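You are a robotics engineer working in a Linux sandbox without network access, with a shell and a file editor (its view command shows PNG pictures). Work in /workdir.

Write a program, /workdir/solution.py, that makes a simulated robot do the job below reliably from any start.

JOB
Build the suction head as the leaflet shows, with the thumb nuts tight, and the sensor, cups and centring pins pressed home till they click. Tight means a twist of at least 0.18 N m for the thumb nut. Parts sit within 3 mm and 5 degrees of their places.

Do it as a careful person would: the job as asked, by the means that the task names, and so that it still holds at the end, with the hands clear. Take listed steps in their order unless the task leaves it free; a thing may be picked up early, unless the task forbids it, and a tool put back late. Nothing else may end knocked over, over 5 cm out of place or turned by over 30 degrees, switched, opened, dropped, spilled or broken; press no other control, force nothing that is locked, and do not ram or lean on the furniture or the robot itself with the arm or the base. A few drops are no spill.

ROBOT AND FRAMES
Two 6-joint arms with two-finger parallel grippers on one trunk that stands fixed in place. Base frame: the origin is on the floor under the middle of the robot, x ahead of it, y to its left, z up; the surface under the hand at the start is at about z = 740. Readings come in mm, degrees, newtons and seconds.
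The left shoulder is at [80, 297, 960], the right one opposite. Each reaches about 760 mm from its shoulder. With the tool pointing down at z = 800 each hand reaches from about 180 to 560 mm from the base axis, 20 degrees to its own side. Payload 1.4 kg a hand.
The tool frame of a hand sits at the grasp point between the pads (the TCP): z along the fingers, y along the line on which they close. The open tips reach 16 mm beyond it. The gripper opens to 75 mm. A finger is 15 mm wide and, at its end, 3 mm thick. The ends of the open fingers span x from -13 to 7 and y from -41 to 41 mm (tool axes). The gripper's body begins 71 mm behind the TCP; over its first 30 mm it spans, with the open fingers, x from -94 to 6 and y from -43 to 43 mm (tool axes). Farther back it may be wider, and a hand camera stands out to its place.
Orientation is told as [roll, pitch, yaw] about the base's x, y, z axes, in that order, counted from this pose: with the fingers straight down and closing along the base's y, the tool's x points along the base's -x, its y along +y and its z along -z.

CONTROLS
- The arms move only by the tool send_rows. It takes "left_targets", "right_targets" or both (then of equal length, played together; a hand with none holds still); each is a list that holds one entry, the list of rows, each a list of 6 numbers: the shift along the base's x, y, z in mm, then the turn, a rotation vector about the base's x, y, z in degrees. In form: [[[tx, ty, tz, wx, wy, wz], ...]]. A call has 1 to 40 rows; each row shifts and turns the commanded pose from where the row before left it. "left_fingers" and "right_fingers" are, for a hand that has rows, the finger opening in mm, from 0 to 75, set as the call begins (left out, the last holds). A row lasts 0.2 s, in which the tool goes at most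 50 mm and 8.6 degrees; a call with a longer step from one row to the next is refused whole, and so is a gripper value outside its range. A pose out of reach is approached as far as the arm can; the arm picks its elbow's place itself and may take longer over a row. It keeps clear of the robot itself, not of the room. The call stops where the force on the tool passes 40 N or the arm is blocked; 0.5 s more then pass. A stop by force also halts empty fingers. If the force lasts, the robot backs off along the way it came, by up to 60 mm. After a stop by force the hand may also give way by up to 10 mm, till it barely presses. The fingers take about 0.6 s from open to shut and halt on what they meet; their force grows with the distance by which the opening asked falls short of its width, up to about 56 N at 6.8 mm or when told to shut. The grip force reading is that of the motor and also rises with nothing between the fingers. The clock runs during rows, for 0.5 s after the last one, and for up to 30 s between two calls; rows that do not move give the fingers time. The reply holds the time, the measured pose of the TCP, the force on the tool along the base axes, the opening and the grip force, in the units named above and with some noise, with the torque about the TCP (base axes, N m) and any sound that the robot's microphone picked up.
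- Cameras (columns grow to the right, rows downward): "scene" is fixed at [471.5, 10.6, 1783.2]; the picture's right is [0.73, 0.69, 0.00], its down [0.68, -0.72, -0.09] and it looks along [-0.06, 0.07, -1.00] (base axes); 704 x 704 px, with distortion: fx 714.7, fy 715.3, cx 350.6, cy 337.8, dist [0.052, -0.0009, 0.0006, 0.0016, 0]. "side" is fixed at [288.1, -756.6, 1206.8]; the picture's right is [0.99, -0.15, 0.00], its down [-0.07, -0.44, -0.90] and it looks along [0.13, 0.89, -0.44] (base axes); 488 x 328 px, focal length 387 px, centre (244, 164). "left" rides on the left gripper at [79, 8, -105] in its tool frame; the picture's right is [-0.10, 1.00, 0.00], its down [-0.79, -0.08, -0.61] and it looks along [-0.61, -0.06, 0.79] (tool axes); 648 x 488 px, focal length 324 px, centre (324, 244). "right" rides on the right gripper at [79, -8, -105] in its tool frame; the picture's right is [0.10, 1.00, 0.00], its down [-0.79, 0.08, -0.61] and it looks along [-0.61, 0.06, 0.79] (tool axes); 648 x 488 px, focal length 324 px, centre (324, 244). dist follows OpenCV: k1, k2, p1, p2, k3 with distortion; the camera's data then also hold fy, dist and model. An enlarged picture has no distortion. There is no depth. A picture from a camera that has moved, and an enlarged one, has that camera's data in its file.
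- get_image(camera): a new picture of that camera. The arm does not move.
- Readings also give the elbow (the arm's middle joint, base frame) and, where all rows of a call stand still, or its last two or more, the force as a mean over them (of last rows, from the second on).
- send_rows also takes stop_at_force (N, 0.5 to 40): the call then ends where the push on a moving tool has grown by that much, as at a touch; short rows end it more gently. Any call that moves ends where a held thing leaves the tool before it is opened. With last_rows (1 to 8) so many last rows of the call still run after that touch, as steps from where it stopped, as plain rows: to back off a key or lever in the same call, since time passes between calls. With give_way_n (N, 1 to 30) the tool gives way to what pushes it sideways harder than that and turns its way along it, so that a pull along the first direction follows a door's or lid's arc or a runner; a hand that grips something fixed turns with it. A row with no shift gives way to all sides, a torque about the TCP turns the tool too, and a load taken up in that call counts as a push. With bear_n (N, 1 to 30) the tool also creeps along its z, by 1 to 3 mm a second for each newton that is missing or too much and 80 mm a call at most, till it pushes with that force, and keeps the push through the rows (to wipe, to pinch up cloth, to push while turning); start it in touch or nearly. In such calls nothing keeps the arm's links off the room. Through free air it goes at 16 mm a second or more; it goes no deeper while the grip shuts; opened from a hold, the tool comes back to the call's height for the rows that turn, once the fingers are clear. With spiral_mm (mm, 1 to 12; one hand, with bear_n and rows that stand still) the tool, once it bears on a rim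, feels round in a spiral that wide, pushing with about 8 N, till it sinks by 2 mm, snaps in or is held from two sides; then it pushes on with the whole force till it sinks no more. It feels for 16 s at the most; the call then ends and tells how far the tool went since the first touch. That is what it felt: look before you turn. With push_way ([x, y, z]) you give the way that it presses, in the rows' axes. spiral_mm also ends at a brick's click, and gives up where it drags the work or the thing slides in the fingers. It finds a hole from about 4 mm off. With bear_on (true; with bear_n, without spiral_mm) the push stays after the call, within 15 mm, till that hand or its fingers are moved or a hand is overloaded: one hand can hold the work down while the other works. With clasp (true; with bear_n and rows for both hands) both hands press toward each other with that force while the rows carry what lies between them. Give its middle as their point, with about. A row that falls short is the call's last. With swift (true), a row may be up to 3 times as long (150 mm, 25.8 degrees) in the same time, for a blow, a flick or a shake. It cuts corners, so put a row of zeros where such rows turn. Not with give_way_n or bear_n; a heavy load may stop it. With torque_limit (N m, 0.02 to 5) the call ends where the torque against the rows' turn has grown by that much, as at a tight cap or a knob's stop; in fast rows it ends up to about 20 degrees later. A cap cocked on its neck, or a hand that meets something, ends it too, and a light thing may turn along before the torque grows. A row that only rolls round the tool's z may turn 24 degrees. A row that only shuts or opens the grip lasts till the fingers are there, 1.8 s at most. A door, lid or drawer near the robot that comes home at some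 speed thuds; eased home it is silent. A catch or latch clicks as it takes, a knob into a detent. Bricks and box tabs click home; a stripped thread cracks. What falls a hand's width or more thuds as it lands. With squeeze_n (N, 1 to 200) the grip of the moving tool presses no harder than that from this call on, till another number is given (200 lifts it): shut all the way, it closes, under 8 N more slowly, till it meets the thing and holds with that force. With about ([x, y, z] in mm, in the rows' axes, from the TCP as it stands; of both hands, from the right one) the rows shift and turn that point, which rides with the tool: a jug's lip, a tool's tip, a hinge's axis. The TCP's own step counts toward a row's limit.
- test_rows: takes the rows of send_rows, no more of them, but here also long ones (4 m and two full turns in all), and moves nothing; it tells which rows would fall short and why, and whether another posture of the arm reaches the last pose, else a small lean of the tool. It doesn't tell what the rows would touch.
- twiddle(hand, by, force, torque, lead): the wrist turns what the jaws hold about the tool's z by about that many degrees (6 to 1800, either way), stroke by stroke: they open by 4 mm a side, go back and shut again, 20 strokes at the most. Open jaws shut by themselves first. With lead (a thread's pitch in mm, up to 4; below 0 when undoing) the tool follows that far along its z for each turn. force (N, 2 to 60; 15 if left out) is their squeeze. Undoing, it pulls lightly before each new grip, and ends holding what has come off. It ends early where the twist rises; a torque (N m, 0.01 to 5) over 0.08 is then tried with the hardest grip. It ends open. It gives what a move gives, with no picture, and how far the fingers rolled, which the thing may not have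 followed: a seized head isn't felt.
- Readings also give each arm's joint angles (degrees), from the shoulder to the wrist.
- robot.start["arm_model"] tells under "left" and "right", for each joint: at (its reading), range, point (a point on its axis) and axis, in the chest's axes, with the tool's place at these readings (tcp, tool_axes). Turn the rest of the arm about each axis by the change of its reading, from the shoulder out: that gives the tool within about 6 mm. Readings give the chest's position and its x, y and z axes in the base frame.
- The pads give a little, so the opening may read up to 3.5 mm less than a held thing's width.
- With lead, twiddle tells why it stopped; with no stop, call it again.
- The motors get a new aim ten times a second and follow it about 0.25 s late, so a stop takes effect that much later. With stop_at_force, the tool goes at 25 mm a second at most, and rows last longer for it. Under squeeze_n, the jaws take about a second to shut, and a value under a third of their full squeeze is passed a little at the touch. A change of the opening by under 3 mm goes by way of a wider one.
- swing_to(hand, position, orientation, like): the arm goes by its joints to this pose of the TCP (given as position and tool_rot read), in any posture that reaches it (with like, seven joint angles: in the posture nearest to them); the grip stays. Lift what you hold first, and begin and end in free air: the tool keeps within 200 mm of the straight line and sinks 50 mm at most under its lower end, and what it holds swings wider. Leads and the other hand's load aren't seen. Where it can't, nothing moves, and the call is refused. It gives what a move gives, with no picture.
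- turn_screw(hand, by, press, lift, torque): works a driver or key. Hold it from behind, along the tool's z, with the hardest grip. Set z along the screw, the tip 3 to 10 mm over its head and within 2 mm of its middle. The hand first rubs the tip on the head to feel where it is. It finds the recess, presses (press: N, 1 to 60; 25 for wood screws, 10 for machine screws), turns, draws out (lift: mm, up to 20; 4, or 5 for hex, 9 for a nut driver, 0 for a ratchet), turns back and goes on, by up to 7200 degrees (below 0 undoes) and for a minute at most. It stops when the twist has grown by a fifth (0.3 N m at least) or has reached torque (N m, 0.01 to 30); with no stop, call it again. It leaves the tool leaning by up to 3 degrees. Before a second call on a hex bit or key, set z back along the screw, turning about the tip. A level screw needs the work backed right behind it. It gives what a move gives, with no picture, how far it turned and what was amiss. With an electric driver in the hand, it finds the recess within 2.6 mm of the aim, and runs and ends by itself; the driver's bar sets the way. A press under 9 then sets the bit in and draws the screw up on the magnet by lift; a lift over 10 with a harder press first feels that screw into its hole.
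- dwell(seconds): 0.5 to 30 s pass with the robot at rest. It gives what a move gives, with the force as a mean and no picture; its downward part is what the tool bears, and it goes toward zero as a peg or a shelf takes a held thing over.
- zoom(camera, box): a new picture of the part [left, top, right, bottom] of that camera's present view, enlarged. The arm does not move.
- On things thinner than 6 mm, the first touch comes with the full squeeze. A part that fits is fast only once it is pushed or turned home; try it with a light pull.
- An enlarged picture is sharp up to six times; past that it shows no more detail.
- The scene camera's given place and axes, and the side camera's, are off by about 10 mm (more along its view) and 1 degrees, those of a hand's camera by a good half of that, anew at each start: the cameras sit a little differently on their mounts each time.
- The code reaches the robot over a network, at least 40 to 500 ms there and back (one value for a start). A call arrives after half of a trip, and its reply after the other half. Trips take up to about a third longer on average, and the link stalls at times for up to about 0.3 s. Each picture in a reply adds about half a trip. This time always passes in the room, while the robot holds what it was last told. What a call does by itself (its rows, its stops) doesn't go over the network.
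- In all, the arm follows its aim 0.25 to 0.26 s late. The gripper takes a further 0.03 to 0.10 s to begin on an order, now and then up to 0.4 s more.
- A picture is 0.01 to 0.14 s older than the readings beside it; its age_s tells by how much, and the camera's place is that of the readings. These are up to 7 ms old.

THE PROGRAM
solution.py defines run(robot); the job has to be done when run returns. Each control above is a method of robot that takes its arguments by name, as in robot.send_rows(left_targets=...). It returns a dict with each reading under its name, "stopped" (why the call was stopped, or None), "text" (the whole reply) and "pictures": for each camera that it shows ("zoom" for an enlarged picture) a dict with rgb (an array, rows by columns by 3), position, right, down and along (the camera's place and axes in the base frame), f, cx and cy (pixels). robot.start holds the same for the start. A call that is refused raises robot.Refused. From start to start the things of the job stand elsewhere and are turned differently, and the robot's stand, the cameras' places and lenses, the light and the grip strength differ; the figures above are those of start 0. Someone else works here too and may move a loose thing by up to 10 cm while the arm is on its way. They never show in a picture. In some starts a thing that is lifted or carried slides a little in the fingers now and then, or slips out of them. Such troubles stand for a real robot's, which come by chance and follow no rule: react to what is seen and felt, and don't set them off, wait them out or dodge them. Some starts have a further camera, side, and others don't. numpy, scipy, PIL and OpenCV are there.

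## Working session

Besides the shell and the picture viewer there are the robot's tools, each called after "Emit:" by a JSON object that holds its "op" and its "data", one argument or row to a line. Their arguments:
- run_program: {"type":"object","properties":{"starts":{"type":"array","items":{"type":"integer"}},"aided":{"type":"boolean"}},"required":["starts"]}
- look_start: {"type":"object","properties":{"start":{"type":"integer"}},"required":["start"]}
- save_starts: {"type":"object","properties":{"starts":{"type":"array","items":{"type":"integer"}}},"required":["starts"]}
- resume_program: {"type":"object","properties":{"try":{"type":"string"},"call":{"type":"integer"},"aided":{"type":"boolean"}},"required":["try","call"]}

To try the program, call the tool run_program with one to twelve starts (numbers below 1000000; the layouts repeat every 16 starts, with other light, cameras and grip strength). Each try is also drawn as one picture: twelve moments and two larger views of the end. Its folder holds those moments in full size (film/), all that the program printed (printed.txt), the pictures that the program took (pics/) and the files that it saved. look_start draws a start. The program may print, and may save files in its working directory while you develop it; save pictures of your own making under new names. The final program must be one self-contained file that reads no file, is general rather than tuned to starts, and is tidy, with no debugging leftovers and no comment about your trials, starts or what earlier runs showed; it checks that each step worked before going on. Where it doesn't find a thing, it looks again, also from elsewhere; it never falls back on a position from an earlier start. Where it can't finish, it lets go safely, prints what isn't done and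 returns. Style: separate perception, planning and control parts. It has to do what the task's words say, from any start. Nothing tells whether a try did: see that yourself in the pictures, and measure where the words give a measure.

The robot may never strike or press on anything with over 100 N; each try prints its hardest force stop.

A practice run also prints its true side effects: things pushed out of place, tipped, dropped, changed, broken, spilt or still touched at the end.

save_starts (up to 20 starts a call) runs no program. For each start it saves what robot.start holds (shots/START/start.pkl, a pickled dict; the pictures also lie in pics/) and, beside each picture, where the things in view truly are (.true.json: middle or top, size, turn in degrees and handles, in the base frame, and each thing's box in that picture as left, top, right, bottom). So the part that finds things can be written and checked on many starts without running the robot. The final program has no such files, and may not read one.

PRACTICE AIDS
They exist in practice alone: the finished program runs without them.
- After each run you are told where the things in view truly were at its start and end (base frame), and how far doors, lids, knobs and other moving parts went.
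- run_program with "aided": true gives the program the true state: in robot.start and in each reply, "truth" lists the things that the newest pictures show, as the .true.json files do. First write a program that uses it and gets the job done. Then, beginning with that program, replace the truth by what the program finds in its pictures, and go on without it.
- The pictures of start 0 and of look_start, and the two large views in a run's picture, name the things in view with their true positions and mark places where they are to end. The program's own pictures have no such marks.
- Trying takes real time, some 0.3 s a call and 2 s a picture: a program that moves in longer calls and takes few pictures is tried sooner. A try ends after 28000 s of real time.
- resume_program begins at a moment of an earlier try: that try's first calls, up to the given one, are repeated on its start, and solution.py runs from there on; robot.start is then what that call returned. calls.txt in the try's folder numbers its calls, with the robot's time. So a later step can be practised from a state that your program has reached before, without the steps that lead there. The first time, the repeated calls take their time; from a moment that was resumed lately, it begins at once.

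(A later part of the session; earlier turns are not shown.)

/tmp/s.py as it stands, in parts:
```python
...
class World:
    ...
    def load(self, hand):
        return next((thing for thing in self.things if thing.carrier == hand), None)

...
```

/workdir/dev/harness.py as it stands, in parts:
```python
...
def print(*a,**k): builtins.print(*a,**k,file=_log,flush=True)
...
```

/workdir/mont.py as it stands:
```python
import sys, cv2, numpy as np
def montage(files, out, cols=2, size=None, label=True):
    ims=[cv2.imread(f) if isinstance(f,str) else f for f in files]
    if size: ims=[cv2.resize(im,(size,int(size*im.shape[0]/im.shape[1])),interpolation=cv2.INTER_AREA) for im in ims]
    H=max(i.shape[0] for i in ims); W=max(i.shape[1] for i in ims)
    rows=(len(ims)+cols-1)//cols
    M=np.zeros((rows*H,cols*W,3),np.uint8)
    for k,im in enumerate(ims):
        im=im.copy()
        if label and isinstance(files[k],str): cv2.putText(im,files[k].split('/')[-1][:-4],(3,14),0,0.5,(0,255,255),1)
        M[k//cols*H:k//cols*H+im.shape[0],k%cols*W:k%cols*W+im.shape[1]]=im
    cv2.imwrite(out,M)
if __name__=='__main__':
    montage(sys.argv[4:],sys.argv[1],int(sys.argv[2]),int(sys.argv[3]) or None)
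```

Emit:
{"op": "run_program", "data": {
  "starts": [16,18,19]
}}

```text
start 16: the program ran to its end; ended at 299 s after 160 calls; force stops 0; side effects: none; picture: runs/016_start16/film.png
truly, at the start (base frame, mm): suction head frame middle [410.0, 55.0, 785.0], turned 75.0 degrees; vacuum block middle [566.0, -177.0, 766.0], turned 88.0 degrees; spacer sleeve middle [525.0, 411.0, 762.0], turned -169.0 degrees; spacer sleeve middle [258.0, 249.0, 762.0], turned 111.0 degrees; spacer sleeve middle [475.0, 250.0, 762.0], turned 10.0 degrees; spacer sleeve middle [242.0, 287.0, 762.0], turned -161.0 degrees; cup rail middle [252.0, 70.0, 756.0], turned -82.0 degrees; cup rail middle [561.0, 93.0, 756.0], turned 86.0 degrees; tray sensor middle [495.0, -210.0, 793.0], turned 90.0 degrees; thumb nut middle [416.0, 445.0, 748.0], turned -91.0 degrees; thumb nut middle [350.0, 358.0, 760.0], turned 170.0 degrees; thumb nut middle [220.0, 336.0, 748.0], turned -50.0 degrees; thumb nut middle [466.0, 411.0, 748.0], turned -88.0 degrees; suction cup middle [421.0, -256.0, 754.0], turned -15.0 degrees; suction cup middle [315.0, -251.0, 754.0], turned 164.0 degrees; suction cup middle [259.0, -98.0, 754.0], turned 109.0 degrees
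truly, at the end (base frame, mm): suction head frame middle [415.0, 57.0, 785.0], turned 81.0 degrees; vacuum block middle [410.0, 29.0, 774.0], turned 80.0 degrees; spacer sleeve middle [344.0, -33.0, 776.0], turned 165.0 degrees; spacer sleeve middle [453.0, -50.0, 776.0], turned 30.0 degrees; spacer sleeve middle [475.0, 250.0, 762.0], turned 10.0 degrees; spacer sleeve middle [242.0, 287.0, 762.0], turned -161.0 degrees; cup rail middle [252.0, 70.0, 756.0], turned -82.0 degrees; cup rail middle [561.0, 93.0, 756.0], turned 86.0 degrees; tray sensor middle [421.0, 94.0, 795.0], turned 139.0 degrees; thumb nut middle [416.0, 445.0, 748.0], turned -91.0 degrees; thumb nut middle [350.0, 358.0, 760.0], turned 170.0 degrees; thumb nut middle [220.0, 336.0, 748.0], turned -50.0 degrees; thumb nut middle [466.0, 411.0, 748.0], turned -88.0 degrees; suction cup middle [421.0, -256.0, 754.0], turned -15.0 degrees; suction cup middle [315.0, -251.0, 754.0], turned 164.0 degrees; suction cup middle [259.0, -98.0, 754.0], turned 109.0 degrees
SEATED vacuum block 0.1  122.0
SEATED sensor 0.6 snap 166.9
SEATED spacer sleeve 1.1  213.9
EXC Astray('the frame is not where it was')
cpu 38 calls 160

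start 18: the program ran to its end; ended at 426 s after 244 calls; force stops 0; side effects: sh cup4 is still touched; picture: runs/016_start18/film.png
truly, at the start (base frame, mm): suction head frame middle [479.0, 15.0, 785.0], turned -90.0 degrees; vacuum block middle [598.0, -297.0, 772.0], turned 94.0 degrees; spacer sleeve middle [593.0, 316.0, 762.0], turned -145.0 degrees; spacer sleeve middle [278.0, 180.0, 762.0], turned -135.0 degrees; spacer sleeve middle [384.0, 340.0, 762.0], turned -90.0 degrees; spacer sleeve middle [587.0, 142.0, 762.0], turned 55.0 degrees; cup rail middle [297.0, -48.0, 756.0], turned -84.0 degrees; cup rail middle [594.0, -27.0, 756.0], turned 84.0 degrees; tray sensor middle [551.0, -301.0, 793.0], turned 92.0 degrees; thumb nut middle [492.0, 326.0, 748.0], turned -100.0 degrees; thumb nut middle [267.0, 314.0, 748.0], turned 141.0 degrees; thumb nut middle [542.0, 265.0, 760.0], turned 180.0 degrees; thumb nut middle [266.0, 103.0, 748.0], turned 94.0 degrees; suction cup middle [372.0, -405.0, 754.0], turned -73.0 degrees; suction cup middle [562.0, -367.0, 754.0], turned -21.0 degrees; suction cup middle [485.0, -321.0, 766.0], turned 144.0 degrees
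truly, at the end (base frame, mm): suction head frame middle [478.0, 15.0, 785.0], turned -90.0 degrees; vacuum block middle [478.0, 42.0, 774.0], turned -90.0 degrees; spacer sleeve middle [423.0, -85.0, 776.0], turned 175.0 degrees; spacer sleeve middle [533.0, -85.0, 776.0], turned -154.0 degrees; spacer sleeve middle [424.0, 114.0, 776.0], turned -158.0 degrees; spacer sleeve middle [534.0, 115.0, 776.0], turned 145.0 degrees; cup rail middle [423.0, 15.0, 815.0], turned -90.0 degrees; cup rail middle [530.0, 12.0, 833.0], turned 92.0 degrees; tray sensor middle [478.0, -23.0, 795.0], turned 119.0 degrees; thumb nut middle [492.0, 326.0, 748.0], turned -100.0 degrees; thumb nut middle [267.0, 314.0, 748.0], turned 141.0 degrees; thumb nut middle [542.0, 265.0, 760.0], turned 180.0 degrees; thumb nut middle [266.0, 103.0, 748.0], turned 94.0 degrees; suction cup middle [372.0, -405.0, 754.0], turned -73.0 degrees; suction cup middle [562.0, -367.0, 754.0], turned -21.0 degrees; suction cup middle [485.0, -321.0, 766.0], turned 144.0 degrees
SEATED sensor 0.7 snap 86.2
SEATED vacuum block 0.3  128.1
SEATED spacer sleeve 0.9  171.6
SEATED spacer sleeve 0.6  218.4
SEATED spacer sleeve 0.6  256.9
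SEATED spacer sleeve 0.6  291.4
SEATED cup rail 18.2  374.8
SEATED cup rail 0.9  404.6
EXC Astray('the cup rail is not where it was')
cpu 52 calls 244

start 19: the program ran to its end; ended at 432 s after 272 calls; force stops 0; side effects: none; picture: runs/016_start19/film.png
truly, at the start (base frame, mm): suction head frame middle [428.0, -78.0, 785.0], turned -91.0 degrees; vacuum block middle [541.0, -245.0, 769.0], turned 57.0 degrees; spacer sleeve middle [635.0, 104.0, 762.0], turned 62.0 degrees; spacer sleeve middle [618.0, -6.0, 762.0], turned -176.0 degrees; spacer sleeve middle [498.0, 259.0, 762.0], turned -155.0 degrees; spacer sleeve middle [650.0, 168.0, 762.0], turned -134.0 degrees; cup rail middle [307.0, -109.0, 756.0], turned -97.0 degrees; cup rail middle [580.0, -75.0, 756.0], turned -90.0 degrees; tray sensor middle [545.0, -360.0, 793.0], turned 90.0 degrees; thumb nut middle [294.0, 84.0, 748.0], turned 1.0 degrees; thumb nut middle [567.0, 97.0, 760.0], turned -146.0 degrees; thumb nut middle [426.0, 227.0, 748.0], turned 91.0 degrees; thumb nut middle [586.0, 264.0, 748.0], turned -98.0 degrees; suction cup middle [284.0, -265.0, 754.0], turned 32.0 degrees; suction cup middle [556.0, -413.0, 754.0], turned 74.0 degrees; suction cup middle [501.0, -411.0, 754.0], turned 89.0 degrees
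truly, at the end (base frame, mm): suction head frame middle [428.0, -78.0, 785.0], turned -91.0 degrees; vacuum block middle [428.0, -50.0, 774.0], turned 89.0 degrees; spacer sleeve middle [371.0, -176.0, 776.0], turned 73.0 degrees; spacer sleeve middle [481.0, -179.0, 776.0], turned -176.0 degrees; spacer sleeve middle [375.0, 24.0, 776.0], turned -101.0 degrees; spacer sleeve middle [485.0, 22.0, 776.0], turned -108.0 degrees; cup rail middle [373.0, -77.0, 815.0], turned -91.0 degrees; cup rail middle [484.0, -79.0, 815.0], turned -91.0 degrees; tray sensor middle [427.0, -116.0, 795.0], turned 130.0 degrees; thumb nut middle [294.0, 84.0, 748.0], turned 1.0 degrees; thumb nut middle [567.0, 97.0, 760.0], turned -146.0 degrees; thumb nut middle [426.0, 227.0, 748.0], turned 91.0 degrees; thumb nut middle [586.0, 264.0, 748.0], turned -98.0 degrees; suction cup middle [284.0, -265.0, 754.0], turned 32.0 degrees; suction cup middle [556.0, -413.0, 754.0], turned 74.0 degrees; suction cup middle [501.0, -411.0, 754.0], turned 89.0 degrees
SEATED vacuum block 0.4  87.5
SEATED sensor 0.9 snap 128.4
SEATED spacer sleeve 0.7  178.3
SEATED spacer sleeve 0.6  225.4
SEATED spacer sleeve 0.5  270.1
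SEATED spacer sleeve 0.5  308.5
SEATED cup rail 0.5  362.8
SEATED cup rail 0.2  388.7
SEATED suction cup 1.1 snap 426.1
EXC Astray('the suction cup is not where it was')
cpu 57 calls 272
```

```bash
cd /workdir; grep -v '^   ' runs/016_start16/log.txt | cut -c1-170 | sed -n '/SEATED spacer/,/Traceback/p' | head -60; echo; grep -v '^   ' runs/016_start19/log.txt | cut -c1-190 | tail -45 | head -30
```

```text
SEATED spacer sleeve 1.1  213.9
CK 122
ROUTE spacer sleeve [231.5 261.3 739.7] [-100.  -55.   14.] right 0.4 213.9
  find spacer sleeve 0.79 293 [(0.88, 1), (0.9, 0), (0.36, 152), (0.41, 138), (0.87, 1), (-0.03, 48), (0.76, 1)] was 1 off [-2.2 -0.9  3. ]
  learnt [ 0.4 -0.2 -2.1 -0.1 -0.  -0. ] rest 762.9 762.2
  pic 126 find
  take right 0.4 [-2.  -1.3  1.  -0.4  0.3 -5.3] slant 0 open 32.0
  grip 16.8 [ 0.2 -1.4 -0.   0.6 -0.9  2.9] [ 0.2 -0.1  0.   0.1  0.1  0.1]
CK 131
 LEG seat 0.2 237.8
  frame 0.73 650 tool [-0.3  0.9  0.6  0.3 -0.1  0.3] place [ 0.4 -0.9 -0.1]
  sight spacer sleeve 0.88 163 [-0.4  0.1 -0.5 -0.2 -0.9  0.2] along -0.3 sd [0.4 0.1 0.7 1.6 1.1 1.6]
  pic 134 seat
  misses [[0.36, 2.14, 89.92]] tilt 1.2
  frame 0.71 725 tool [ 0.3 -0.  -0.  -0.  -0.1 -0. ] place [ 0.3 -0.9 -0.1]
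  sight spacer sleeve 0.9 163 [ 0.  -0.  -0.   0.  -0.1 -0. ] along -0.1 sd [0.3 0.1 0.5 1.6 0.8 1.6]
  pic 137 seat
  misses [[-0.21, -0.82, 80.64]] tilt 0.2
  dipped 0.92 [[-0.57, -0.68, -1.01]]
  pushed [[-0.88, 0.59, -8.6]]
  slid [[8.9, 2.5, 59.9]] 
  wiggled [[8.6, 1.9, 59.9]]
  slid [[12.9, 6.6, 59.7]] 
  wiggled [[12.8, 5.6, 59.9]]
  slid [[13.2, 6.0, 59.6]] 
  wiggled [[13.1, 4.7, 59.8]]
  slid [[14.7, 7.0, 60.0]] 
  wiggled [[14.2, 5.8, 59.4]]
  slid [[14.6, 7.3, 59.5]] 
  wiggled [[14.3, 5.5, 59.3]]
  frame 0.35 584 tool [-0. -0.  0.  0.  0.  0.] place [ 0.3 -0.9 -0.1]
Traceback (most recent call last):

  inspect True [[0.69, -0.56, -0.16], [0.69, 0.18, 0.17]] tilt 0.6
SEATED cup rail 0.2  388.7
CK 240
CK 240
ROUTE suction cup [ 639.2 -157.2  740.5] [55.   0.  23.7] right 0.4 388.7
  find suction cup 0.5 435 [(1.01, 0), (0.98, 0), (0.98, 0), (0.01, 44), (0.06, 44), (0.02, 66), (-0.09, 51)] was 1 off [-1.2 -2.   0.7]
  learnt [ 0.1  0.3 -0.5  0.   0.   0. ] rest 754.7 754.0
  pic 243 find
  take right 0.4 [-0.6 -2.4  0.2  0.7  0.3  8.8] slant 0 open 38.0
  grip 22.5 [-1.   0.8  0.5 -0.   0.1  0.1] [ 0.1 -0.3 -0.2 -0.   0.   0. ]
CK 248
 LEG seat 0.0 401.3
  frame 0.77 1136 tool [ 0.2 -0.4  0.3  0.1 -0.2  0. ] place [ 0.7 -0.6 -0.3]
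  sight cup rail 0.76 554 [ 0.  -0.   0.  -0.4 -0.1 -0.1] along -0.3 sd [0.1 0.3 0.3 0.2 0.2 0.2]
  sight suction cup 0.6 402 [ 0.3 -0.3  0.7  0.7 -1.  -0.4] along 0.3 sd [0.5 0.1 0.6 1.1 0.3 2. ]
  pic 251 seat
  misses [[1.02, 1.13, 22.11]] tilt 2.0
  frame 0.78 1333 tool [-0.3  0.3  0.2 -0.1 -0.   0.1] place [ 0.7 -0.7 -0.3]
  sight cup rail 0.77 648 [ 0.1 -0.   0.  -0.1  0.  -0. ] along -0.1 sd [0.1 0.3 0.3 0.2 0.1 0.1]
  sight suction cup 0.59 401 [-0.2  0.   0.2 -0.  -0.1  0. ] along 0.5 sd [0.3 0.1 0.5 1.1 0.2 2. ]
  pic 254 seat
  misses [[-0.88, 0.4, 15.68]] tilt 0.4
  dipped 1.55 [[-0.94, -1.35, 0.05]]
  pushed [[-1.38, -1.64, -5.98]]
  slid [[-2.1, -0.2, 1.8]] 
  #264 send_rows t=422.4 heard: snap
  slid [[-1.0, -1.5, 1.0]] snap
  frame 0.81 1049 tool [-0.2 -0.  -0.7  0.1 -0.  -0. ] place [ 1.1 -0.6 -0.4]
  sight suction cup 0.66 465 [ 0.8 -0.8 -0.4  0.6  1.   0. ] along -3.3 sd [0.3 0.3 0.3 0.2 0.2 0.5]
  pic 269 done
```

```bash
cd /workdir && grep -v '^   ' runs/016_start18/log.txt | cut -c1-170 | sed -n '/ROUTE cup rail/,/SEATED cup rail/p' | head -50
```

```text
ROUTE cup rail [592.9 -12.3 740.5] [ 0. 55. 59.] right 0.6 291.4
  find cup rail 0.76 245 [(0.65, 1), (0.66, 1), (0.65, 1), (0.65, 1), (0.66, 1), (0.67, 1), (0.64, 0)] was 0 off [-0.3  1.5 -0.3]
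  learnt [-0.  -0.2 -0.2 -0.   0.  -0. ] rest 756.4 756.4
  pic 181 find
  take right 0.6 [-0.5  1.4 -0.5 -0.4 -0.6  0.1] slant 0 open 27.0
  grip 12.3 [ 0.2 -0.1  2.7 -0.5  0.1  0.5] [-0.4  0.1 -0.1 -0.1  0.1  0.2]
CK 185
 LEG seat 0.0 310.0
  frame 0.71 626 tool [ 0.5 -0.4  0.  -0.1 -0.1 -0.1] place [-0.3  0.7 -0.4]
  sight cup rail 0.74 286 [-0.1 -0.1  0.2 -0.4 -1.3  0. ] along 0.2 sd [0.4 0.1 0.7 0.3 0.3 0.3]
  pic 187 seat
  misses [[-3.76, -2.87, 31.63], [-4.02, -2.87, 31.72]] tilt 1.2
  frame 0.72 627 tool [-0.1 -0.2 -0.4 -0.   0.  -0. ] place [-0.3  0.8 -0.4]
  sight cup rail 0.75 286 [-0.  -0.   0.  -0.  -0.1 -0. ] along 0.0 sd [0.3 0.1 0.5 0.3 0.2 0.2]
  pic 189 seat
  misses [[-3.92, -3.03, 35.67], [-2.98, -3.04, 33.37]] tilt 1.0
  dipped 4.54 [[-4.47, -1.9, 0.93], [-3.09, -1.92, -1.83]]
  pushed [[-2.6, -2.46, 0.62], [-1.03, -2.46, -0.02]]
  wiggled [[-6.11, -3.32, -8.49], [-5.1, -3.35, -11.51]]
  slid [[-4.9, -2.3, 17.6], [-4.5, -2.3, 17.0]] 
  wiggled [[-6.2, -3.2, 18.1], [-5.4, -3.2, 16.7]]
  slid [[-4.7, -2.5, 17.4], [-4.3, -2.5, 16.5]] 
  wiggled [[-6.2, -3.3, 17.6], [-5.5, -3.3, 15.8]]
  slid [[-4.6, -2.1, 16.8], [-4.4, -2.1, 16.3]] 
  wiggled [[-5.9, -3.2, 16.7], [-5.2, -3.2, 15.3]]
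  slid [[-4.9, -2.1, 16.5], [-4.4, -2.1, 16.2]] 
  wiggled [[-6.1, -3.3, 15.9], [-5.4, -3.3, 14.5]]
  slid [[-4.7, -2.3, 16.4], [-4.4, -2.3, 16.0]] 
  wiggled [[-6.1, -3.6, 15.5], [-5.6, -3.6, 13.6]]
  frame 0.73 489 tool [-0.2  0.1 -0.5 -0.1 -0.  -0. ] place [ 0.   0.5 -0.4]
  sight cup rail 0.46 247 [-0.5 -1.5 -3.8  0.4  2.3 -0. ] along 1.7 sd [0.4 0.2 0.4 0.5 0.3 0.2]
  pic 213 done
  inspect True [[-0.63, -1.5, 10.02], [-0.46, -1.48, 18.2]] tilt 2.4
SEATED cup rail 18.2  374.8
ROUTE cup rail [296.9 -34.8 739.7] [  0. -55.  59.] right 0.3 374.8
  find cup rail 0.72 232 [(0.64, 0), (0.64, 0), (0.64, 0), (0.64, 0), (0.64, 0), (0.31, 8), (0.23, 2)] was 2 off [-1.4 -0.5  0.5]
  learnt [ 0.2  0.2 -0.   0.  -0.  -0. ] rest 756.6 756.4
  pic 215 find
  take right 0.3 [-0.8 -0.3  0.5 -0.3  1.3 -0. ] slant 0 open 27.0
  grip 12.3 [-2.2 -0.6  0.8 -0.4  0.1  0.4] [ 1.1 -0.3 -0.3 -0.1 -0.2  0. ]
CK 219
 LEG seat 0.0 384.9
  frame 0.54 703 tool [-0.2  1.2  0.1  0.  -0.1  0.3] place [ 0.1 -0.4 -0.6]
  sight cup rail 0.79 229 [ 1.   0.  -0.1  0.4 -0.5  0.4] along -0.7 sd [0.5 0.1 0.7 0.4 0.4 0.2]
  pic 221 seat
  misses [[-3.47, -0.2, 37.56], [-5.45, -0.22, 36.16]] tilt 0.5
  frame 0.55 727 tool [-0. -0.  0. -0. -0.  0.] place [ 0.2 -0.4 -0.6]
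  sight cup rail 0.78 229 [ 0. -0.  0.  0. -0. -0.] along 0.0 sd [0.4 0.1 0.5 0.3 0.3 0.2]
  pic 223 seat
  misses [[-3.6, -1.89, 33.96], [-3.91, -1.91, 31.92]] tilt 1.0
```

```bash
cd /workdir && python3 - <<'E'
import re,numpy as np,collections
np.set_printoptions(suppress=True,linewidth=200,precision=1)
D=collections.defaultdict(list)
for s in (16,18,19):
    kind=None; held=False
    for l in open(f'runs/016_start{s}/log.txt'):
        if l.startswith('ROUTE'): kind=l[6:l.index('[')].strip()
        if l.startswith('  grip'): held=True
        if l.startswith('  dipped'): held=None
        if l.startswith('SEATED'): held=False
        if l.startswith('   go') and held is not None:
            v=np.array([float(x) for x in re.findall(r'-?\d+\.?\d*',l)]); D[kind if held else 'none'].append(v)
for k,v in D.items():
    v=np.array(v); print('%-14s'%k,len(v),v[:,:6].mean(0).round(),v[:,:6].std(0).round(),v[:,12:].mean(0),v[:,12:].std(0))
v=np.array(D['none'])
for j in range(6):
    for s in (-1,1):
        k=v[:,6+j]*s>15; print('J%d'%(j+1),s,k.sum(),'lag %.0f sd %.0f'%((s*(v[k,6+j]-v[k,j])).mean(),v[k,j].std()),end=' | ')
    print()
E
sed -n '/ROUTE cup rail/,/dipped/p' runs/016_start18/log.txt | grep '^   ' | cut -c1-150 | head -14; grep -h dipped runs/016*/log.txt | cut -c1-80; tail -22 runs/016_start19/log.txt | grep -v '^   ' | head -8 | cut -c1-200
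```

```text
none           88 [ 2. -7.  2.  3.  1. -1.] [16. 29. 37. 32. 27. 21.] [-0.5  0.2  0.2] [1.2 1.1 1.4]
vacuum block   9 [ 1. 54.  8. 44. -9. -0.] [ 8. 34. 41. 24. 38. 14.] [-3.4 -1.8 -5.4] [1.5 1.2 1.9]
sensor         9 [ 1.  6. 24.  4. -3.  6.] [ 8. 31. 54. 39. 14. 12.] [-1.4 -0.5 -1.7] [0.8 0.7 1.3]
spacer sleeve  30 [-3. 16.  9. -8. -5. -1.] [ 8. 23. 36. 28. 13. 17.] [-0.3  0.  -1.7] [0.9 0.9 1.2]
cup rail       12 [-3. 72. 30. 59. -5. -3.] [13. 47. 36. 50. 20. 16.] [-4.7 -2.9 -8.2] [2.7 1.5 5.6]
suction cup    5 [  2.  -0.   6. -19.  -4.  -4.] [12. 15. 30. 26. 20. 13.] [ 0.3  0.5 -0.1] [0.7 0.9 0.8]
J1 -1 45 lag 24 sd 19 | J1 1 42 lag 22 sd 12 | 
J2 -1 23 lag 54 sd 31 | J2 1 65 lag 75 sd 23 | 
J3 -1 33 lag 49 sd 39 | J3 1 54 lag 38 sd 33 | 
J4 -1 58 lag 44 sd 33 | J4 1 30 lag 25 sd 28 | 
J5 -1 40 lag 29 sd 27 | J5 1 48 lag 29 sd 26 | 
J6 -1 43 lag 34 sd 21 | J6 1 44 lag 37 sd 21 | 
   go [  0.  18.  28. -17.  50.   0.] [-22.  68.  58.  36.  35.  36.] [-1.5 -0.1 -1.9]
   go [ 12.  19. -63.  36.  -8.   1.] [ 24.  61. -45. -48. -31. -40.] [0.4 1.8 1.4]
   go [ 11.  22. -76.  42.  16.  -2.] [ 24.  59.  44. -53.  38. -40.] [1.3 1.3 1.4]
   trim [-0.8 -2.2] [   0.    0.    0.   60.    0. -101.] [ -5. -12. -31. 101.  -2. -61.]
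   go [ -9. 183. -15. 175.  -0.  -8.] [ -13. -108.  -39.   35.    0.  -40.] [ -9.6  -5.4 -20.2]
   go [ 16. 134. -11.  78.  27.   4.] [ 23.  56.  50. -58.  36.  33.] [ -4.2  -1.5 -13.4]
   go [ 4. 13.  9. 79. 37. 22.] [  21. -114.  -37.  -58.   33.   32.] [-2.8 -2.2 -3.2]
   trim [ 4.9 -8.3  4.7 -6.5] [   0.    0.    0. -214.  -38.    0.] [  1.  31.  -1. -57. -16.  -0.]
   trim [ 3.2 -6.3  3.1 -4.9] [   0.    0.    0. -156.  -19.  -14.] [ -3.  26. -18. -21. -20. -15.]
   trim [ 2.3 -4.6  2.1 -4.1] [   0.    0.    0. -118.    0.    0.] [  6.  12. -12. -29.  14.  13.]
   trim [ 1.4 -3.4  1.2 -2.6] [  0.   0.   0. -78.   0. -16.] [  3.  16. -34.  37.  10.  -2.]
   trim [ 1.5 -3.7  1.3 -2.7] [  0.   0.   0. -82.   0. -19.] [-3.  4. -6.  4. -6.  5.]
   trim [ 1.5 -3.7  1.3 -2.6] [  0.   0.   0. -81.   0. -20.] [  0.   5. -13.  21.  -4.  13.]
   go [ 11. -11. -29. -45.   3.  32.] [  20. -120.   50.  -64.   28.   30.] [2.  3.5 2.2]
  dipped 1.35 [[-0.8, -0.6, -1.5], [1.01, -1.17, 0.52]]
  dipped 1.74 [[-0.57, -1.69, 0.06], [-0.42, -1.72, 0.19]]
  dipped 2.58 [[-1.57, -2.2, -0.23]]
  dipped 0.53 [[-0.89, 0.06, -1.31]]
  dipped 0.92 [[-0.57, -0.68, -1.01]]
  dipped 0.63 [[-0.49, -0.74, -1.66]]
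  dipped 2.47 [[-2.04, -1.91, -0.77], [-0.76, -1.87, -0.39]]
  dipped 0.5 [[-0.74, -0.11, -1.2]]
  dipped 0.54 [[-0.56, 0.83, -0.72]]
  dipped 0.57 [[0.16, 0.7, -1.72]]
  dipped 0.04 [[-0.64, 0.69, -2.74]]
  dipped 4.54 [[-4.47, -1.9, 0.93], [-3.09, -1.92, -1.83]]
  dipped 0.51 [[-1.55, -0.47, -2.29], [-2.22, -0.49, -5.33]]
  dipped 0.39 [[-0.29, -0.94, -4.47], [-0.55, -0.94, -4.6]]
  dipped 1.4 [[-1.1, -0.66, -0.01]]
  dipped 1.86 [[-1.19, 1.54, 0.13]]
  dipped 0.62 [[-0.83, 0.28, -0.06]]
  dipped 0.39 [[0.29, 0.63, -0.95]]
  dipped 0.6 [[-0.35, 0.46, -3.22]]
  dipped 4.65 [[-4.15, -2.69, -0.07], [-3.96, -2.69, 0.18]]
  dipped 0.52 [[-1.0, -1.44, -5.97], [-1.73, -1.45, -8.49]]
  dipped 1.55 [[-0.94, -1.35, 0.05]]
SEATED suction cup 1.1 snap 426.1
CK 269
ROUTE suction cup [ 575.1 -405.5  740.2] [-55.    0.   23.7] right 0.2 426.1
  find suction cup 0.45 424 [(0.96, 0), (0.96, 0), (0.95, 0), (0.01, 45), (0.03, 54), (0.02, 49), (0.13, 58)] was 1 off [-1.2  1.1  2.2]
  pic 272 find
Traceback (most recent call last):
  File "solution.py", line 2473, in guarded
  File "solution.py", line 2503, in job
```

```bash
cd /workdir && python3 mont.py /tmp/m.png 3 480 runs/016_start19/o0243find.jpg runs/016_start19/o0254seat.jpg runs/016_start19/o0269done.jpg runs/016_start19/o0272find.jpg runs/016_start18/o0189seat.jpg runs/016_start18/o0213done.jpg
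```

```text
(no output)
```

View /tmp/m.png

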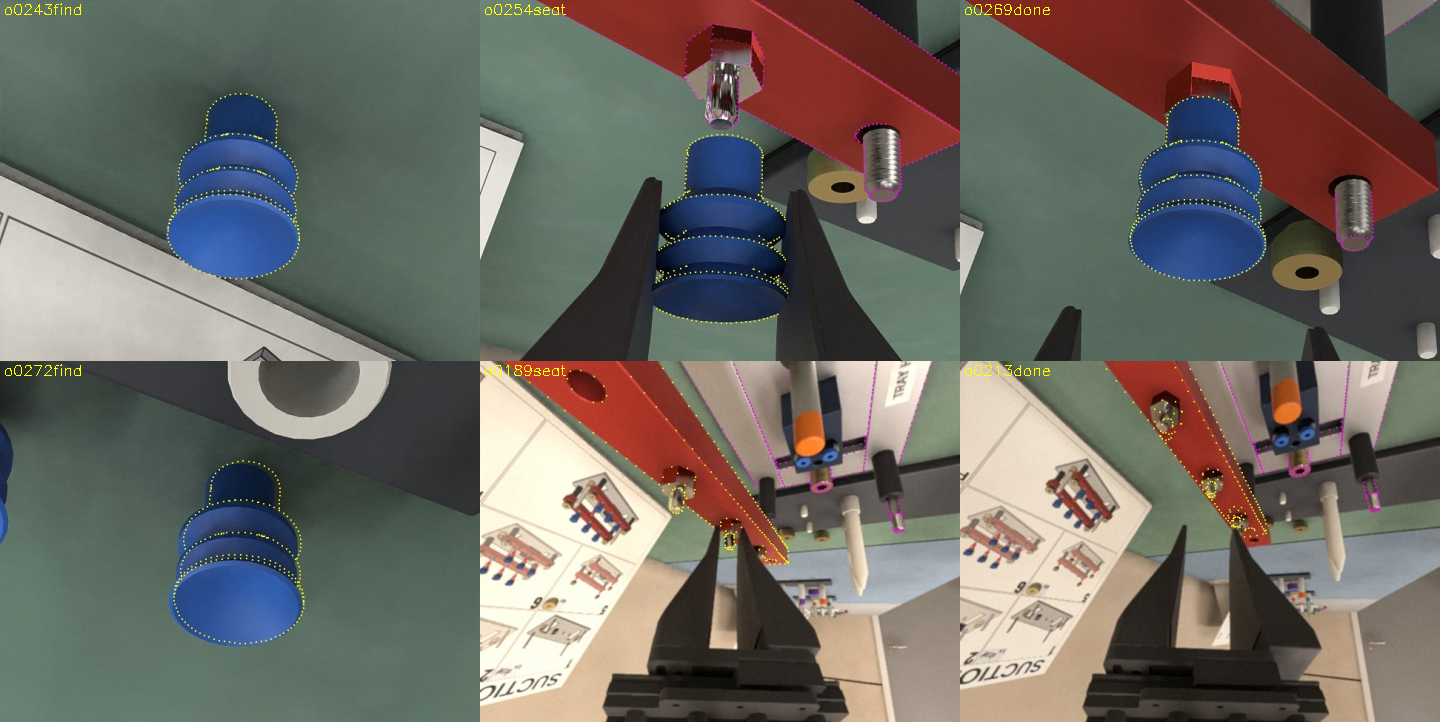

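```bash
cd /workdir && python3 - <<'E'
import re,numpy as np,collections,pickle
np.set_printoptions(suppress=True,linewidth=200,precision=2)
D=collections.defaultdict(list)
for s in (16,18,19):
    log=pickle.load(open(f'runs/016_start{s}/log.pkl','rb'))
    for i,e in enumerate(log):
        n=e.get('note')
        if n and n['tag'] in('seat','find','cal'):
            k=n['things'][n['which']][0] if n['tag']=='seat' else 'none'
            D[k].append(e['r'][n['hand']+'_wrist_force'])
for k,v in D.items(): print(k,len(v),np.mean(v,0),np.std(v,0))
E
grep -h -B7 -E 'dipped (2.58|1.55|1.86|1.4 )' runs/016*/log.txt | cut -c1-130
```

```text
  misses [[-1.97, -2.28, 24.7]] tilt 0.5
   trim [ 2.6 -3.6] [   0.    0.    0. -102.    0.    0.] [ -2.  10.  -9. -51.  11.  -3.]
   trim [ 1.6 -1.2] [  0.   0.   0. -44.   0.  47.] [-14.  -1.   6. -39. -16.  39.]
   trim [0.9 0. ] [ 0.  0.  0.  0.  0. 53.] [ 2. -3. 10. -3. -4. 63.]
   trim [-0.1 -0.9] [  0.   0.   0.   0.   0. -39.] [  0.   5. -10.  20.  -1. -51.]
   trim [ 0.7 -1. ] [0. 0. 0. 0. 0. 1.] [-0.  1. 38.  1.  3.  9.]
   trim [ 1.6 -2.4] [  0.   0.   0. -64.   0.   0.] [ -2.  -5.  17. -22.  -1.  -2.]
  dipped 2.58 [[-1.57, -2.2, -0.23]]
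--
  misses [[-0.51, -0.14, 26.95]] tilt 0.4
   trim [ 1.  -3.3] [  0.   0.   0. -78.   0.   0.] [-10.  -1.   3. -33. -11. -10.]
   trim [ 0.9 -2. ] [  0.   0.   0. -49.   0.  29.] [-2. -1. -1.  1.  7. 27.]
   trim [ 1. -2.] [  0.   0.   0. -49.   0.  36.] [-2. -0.  1. -3.  2. 47.]
   trim [ 0.7 -2. ] [  0.   0.   0. -48.   0.   0.] [-6. -1. -1.  2. -1. -6.]
   trim [ 1.1 -1.9] [  0.   0.   0. -49.   0.  45.] [ 4.  3. -5. 10.  2. 53.]
   trim [ 0.4 -2.4] [  0.   0.   0. -53.   0. -30.] [ -9.  -5.   0. -24. -10. -48.]
  dipped 1.4 [[-1.1, -0.66, -0.01]]
--
  misses [[-0.7, 1.12, 80.5]] tilt 0.4
   trim [-1.8 -1.5] [  0.   0.   0. -64.   0.   0.] [-10.   2.  -4. -20. -15.  -9.]
   trim [-1.5 -0.5] [  0.   0.   0. -38.   0.  50.] [-5. -2.  1. 24.  4. 48.]
   trim [-2.1 -1.1] [  0.   0.   0. -60.   0.  52.] [-3.  2. -8. -3. -4. 53.]
   trim [-1.4 -1.1] [  0.   0.   0. -47.   0.   0.] [ -0.  -1.   3. -12.   1.  -1.]
   trim [-1.2 -0.8] [  0.   0.   0. -39.   0.  15.] [ 5.  0.  2. -1.  8. 18.]
   trim [-0.8 -1.2] [  0.   0.   0. -42.   0. -26.] [ -3.  -1.  -2.  11. -10.  -8.]
  dipped 1.86 [[-1.19, 1.54, 0.13]]
--
  misses [[-0.88, 0.4, 15.68]] tilt 0.4
   trim [ 0.2 -2.3] [  0.   0.   0. -53.   0. -81.] [  2.  -4.   1. -31.  -4. -88.]
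   trim [ 0.2 -0.9] [  0.   0.   0.   0.   0. -32.] [  1.  -2.   2.   1.  -4. -26.]
   trim [ 0.3 -1. ] [  0.   0.   0.   0.   0. -28.] [  7.   3.  -8.   7.   9. -21.]
   trim [ 0.1 -0.9] [  0.   0.   0.   0.   0. -39.] [ -5.  -6.  12. -12. -10. -58.]
   trim [ 0.7 -0.6] [ 0.  0.  0.  0.  0. 26.] [  1.   6. -12.  13.   4.  46.]
   trim [ 0.3 -0.8] [  0.   0.   0.   0.   0. -16.] [ -8.  -7.   8.   1.  -2. -43.]
  dipped 1.55 [[-0.94, -1.35, 0.05]]Traceback (most recent call last):
  File "<stdin>", line 10, in <module>
KeyError: 'left_wrist_force'
```

```bash
cd /workdir && python3 - <<'E'
import re,numpy as np,collections,pickle
np.set_printoptions(suppress=True,linewidth=200,precision=2)
D=collections.defaultdict(list)
for s in (16,18,19):
    log=pickle.load(open(f'runs/016_start{s}/log.pkl','rb'))
    for i,e in enumerate(log):
        n=e.get('note')
        if n and n['tag'] in('seat','find','cal'):
            k=n['things'][n['which']][0] if n['tag']=='seat' else 'none'
            p=[x for x in log[:i] if x['name']=='send_rows'][-1]
            D[k].append(p['r'][n['hand']+'_wrist_force'])
for k,v in D.items(): print(k,len(v),np.mean(v,0),np.std(v,0))
print(log[i]['r'].keys())
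E
```

```text
none 43 [-2.84 -0.38  0.04] [2.73 2.16 1.09]
vacuum block 7 [ 0.27 -0.49 -0.07] [3.43 2.38 1.63]
sensor 6 [-0.88 -0.97  0.25] [2.76 2.75 0.86]
spacer sleeve 20 [-0.21  0.41  0.4 ] [3.29 1.91 0.97]
cup rail 8 [-1.06 -0.92 -2.28] [3.51 2.24 1.2 ]
suction cup 2 [-1.9  -0.7   0.35] [2.6  1.3  0.85]
dict_keys(['stopped', '3.75 times; it has an f, cx and cy of its own'])
```

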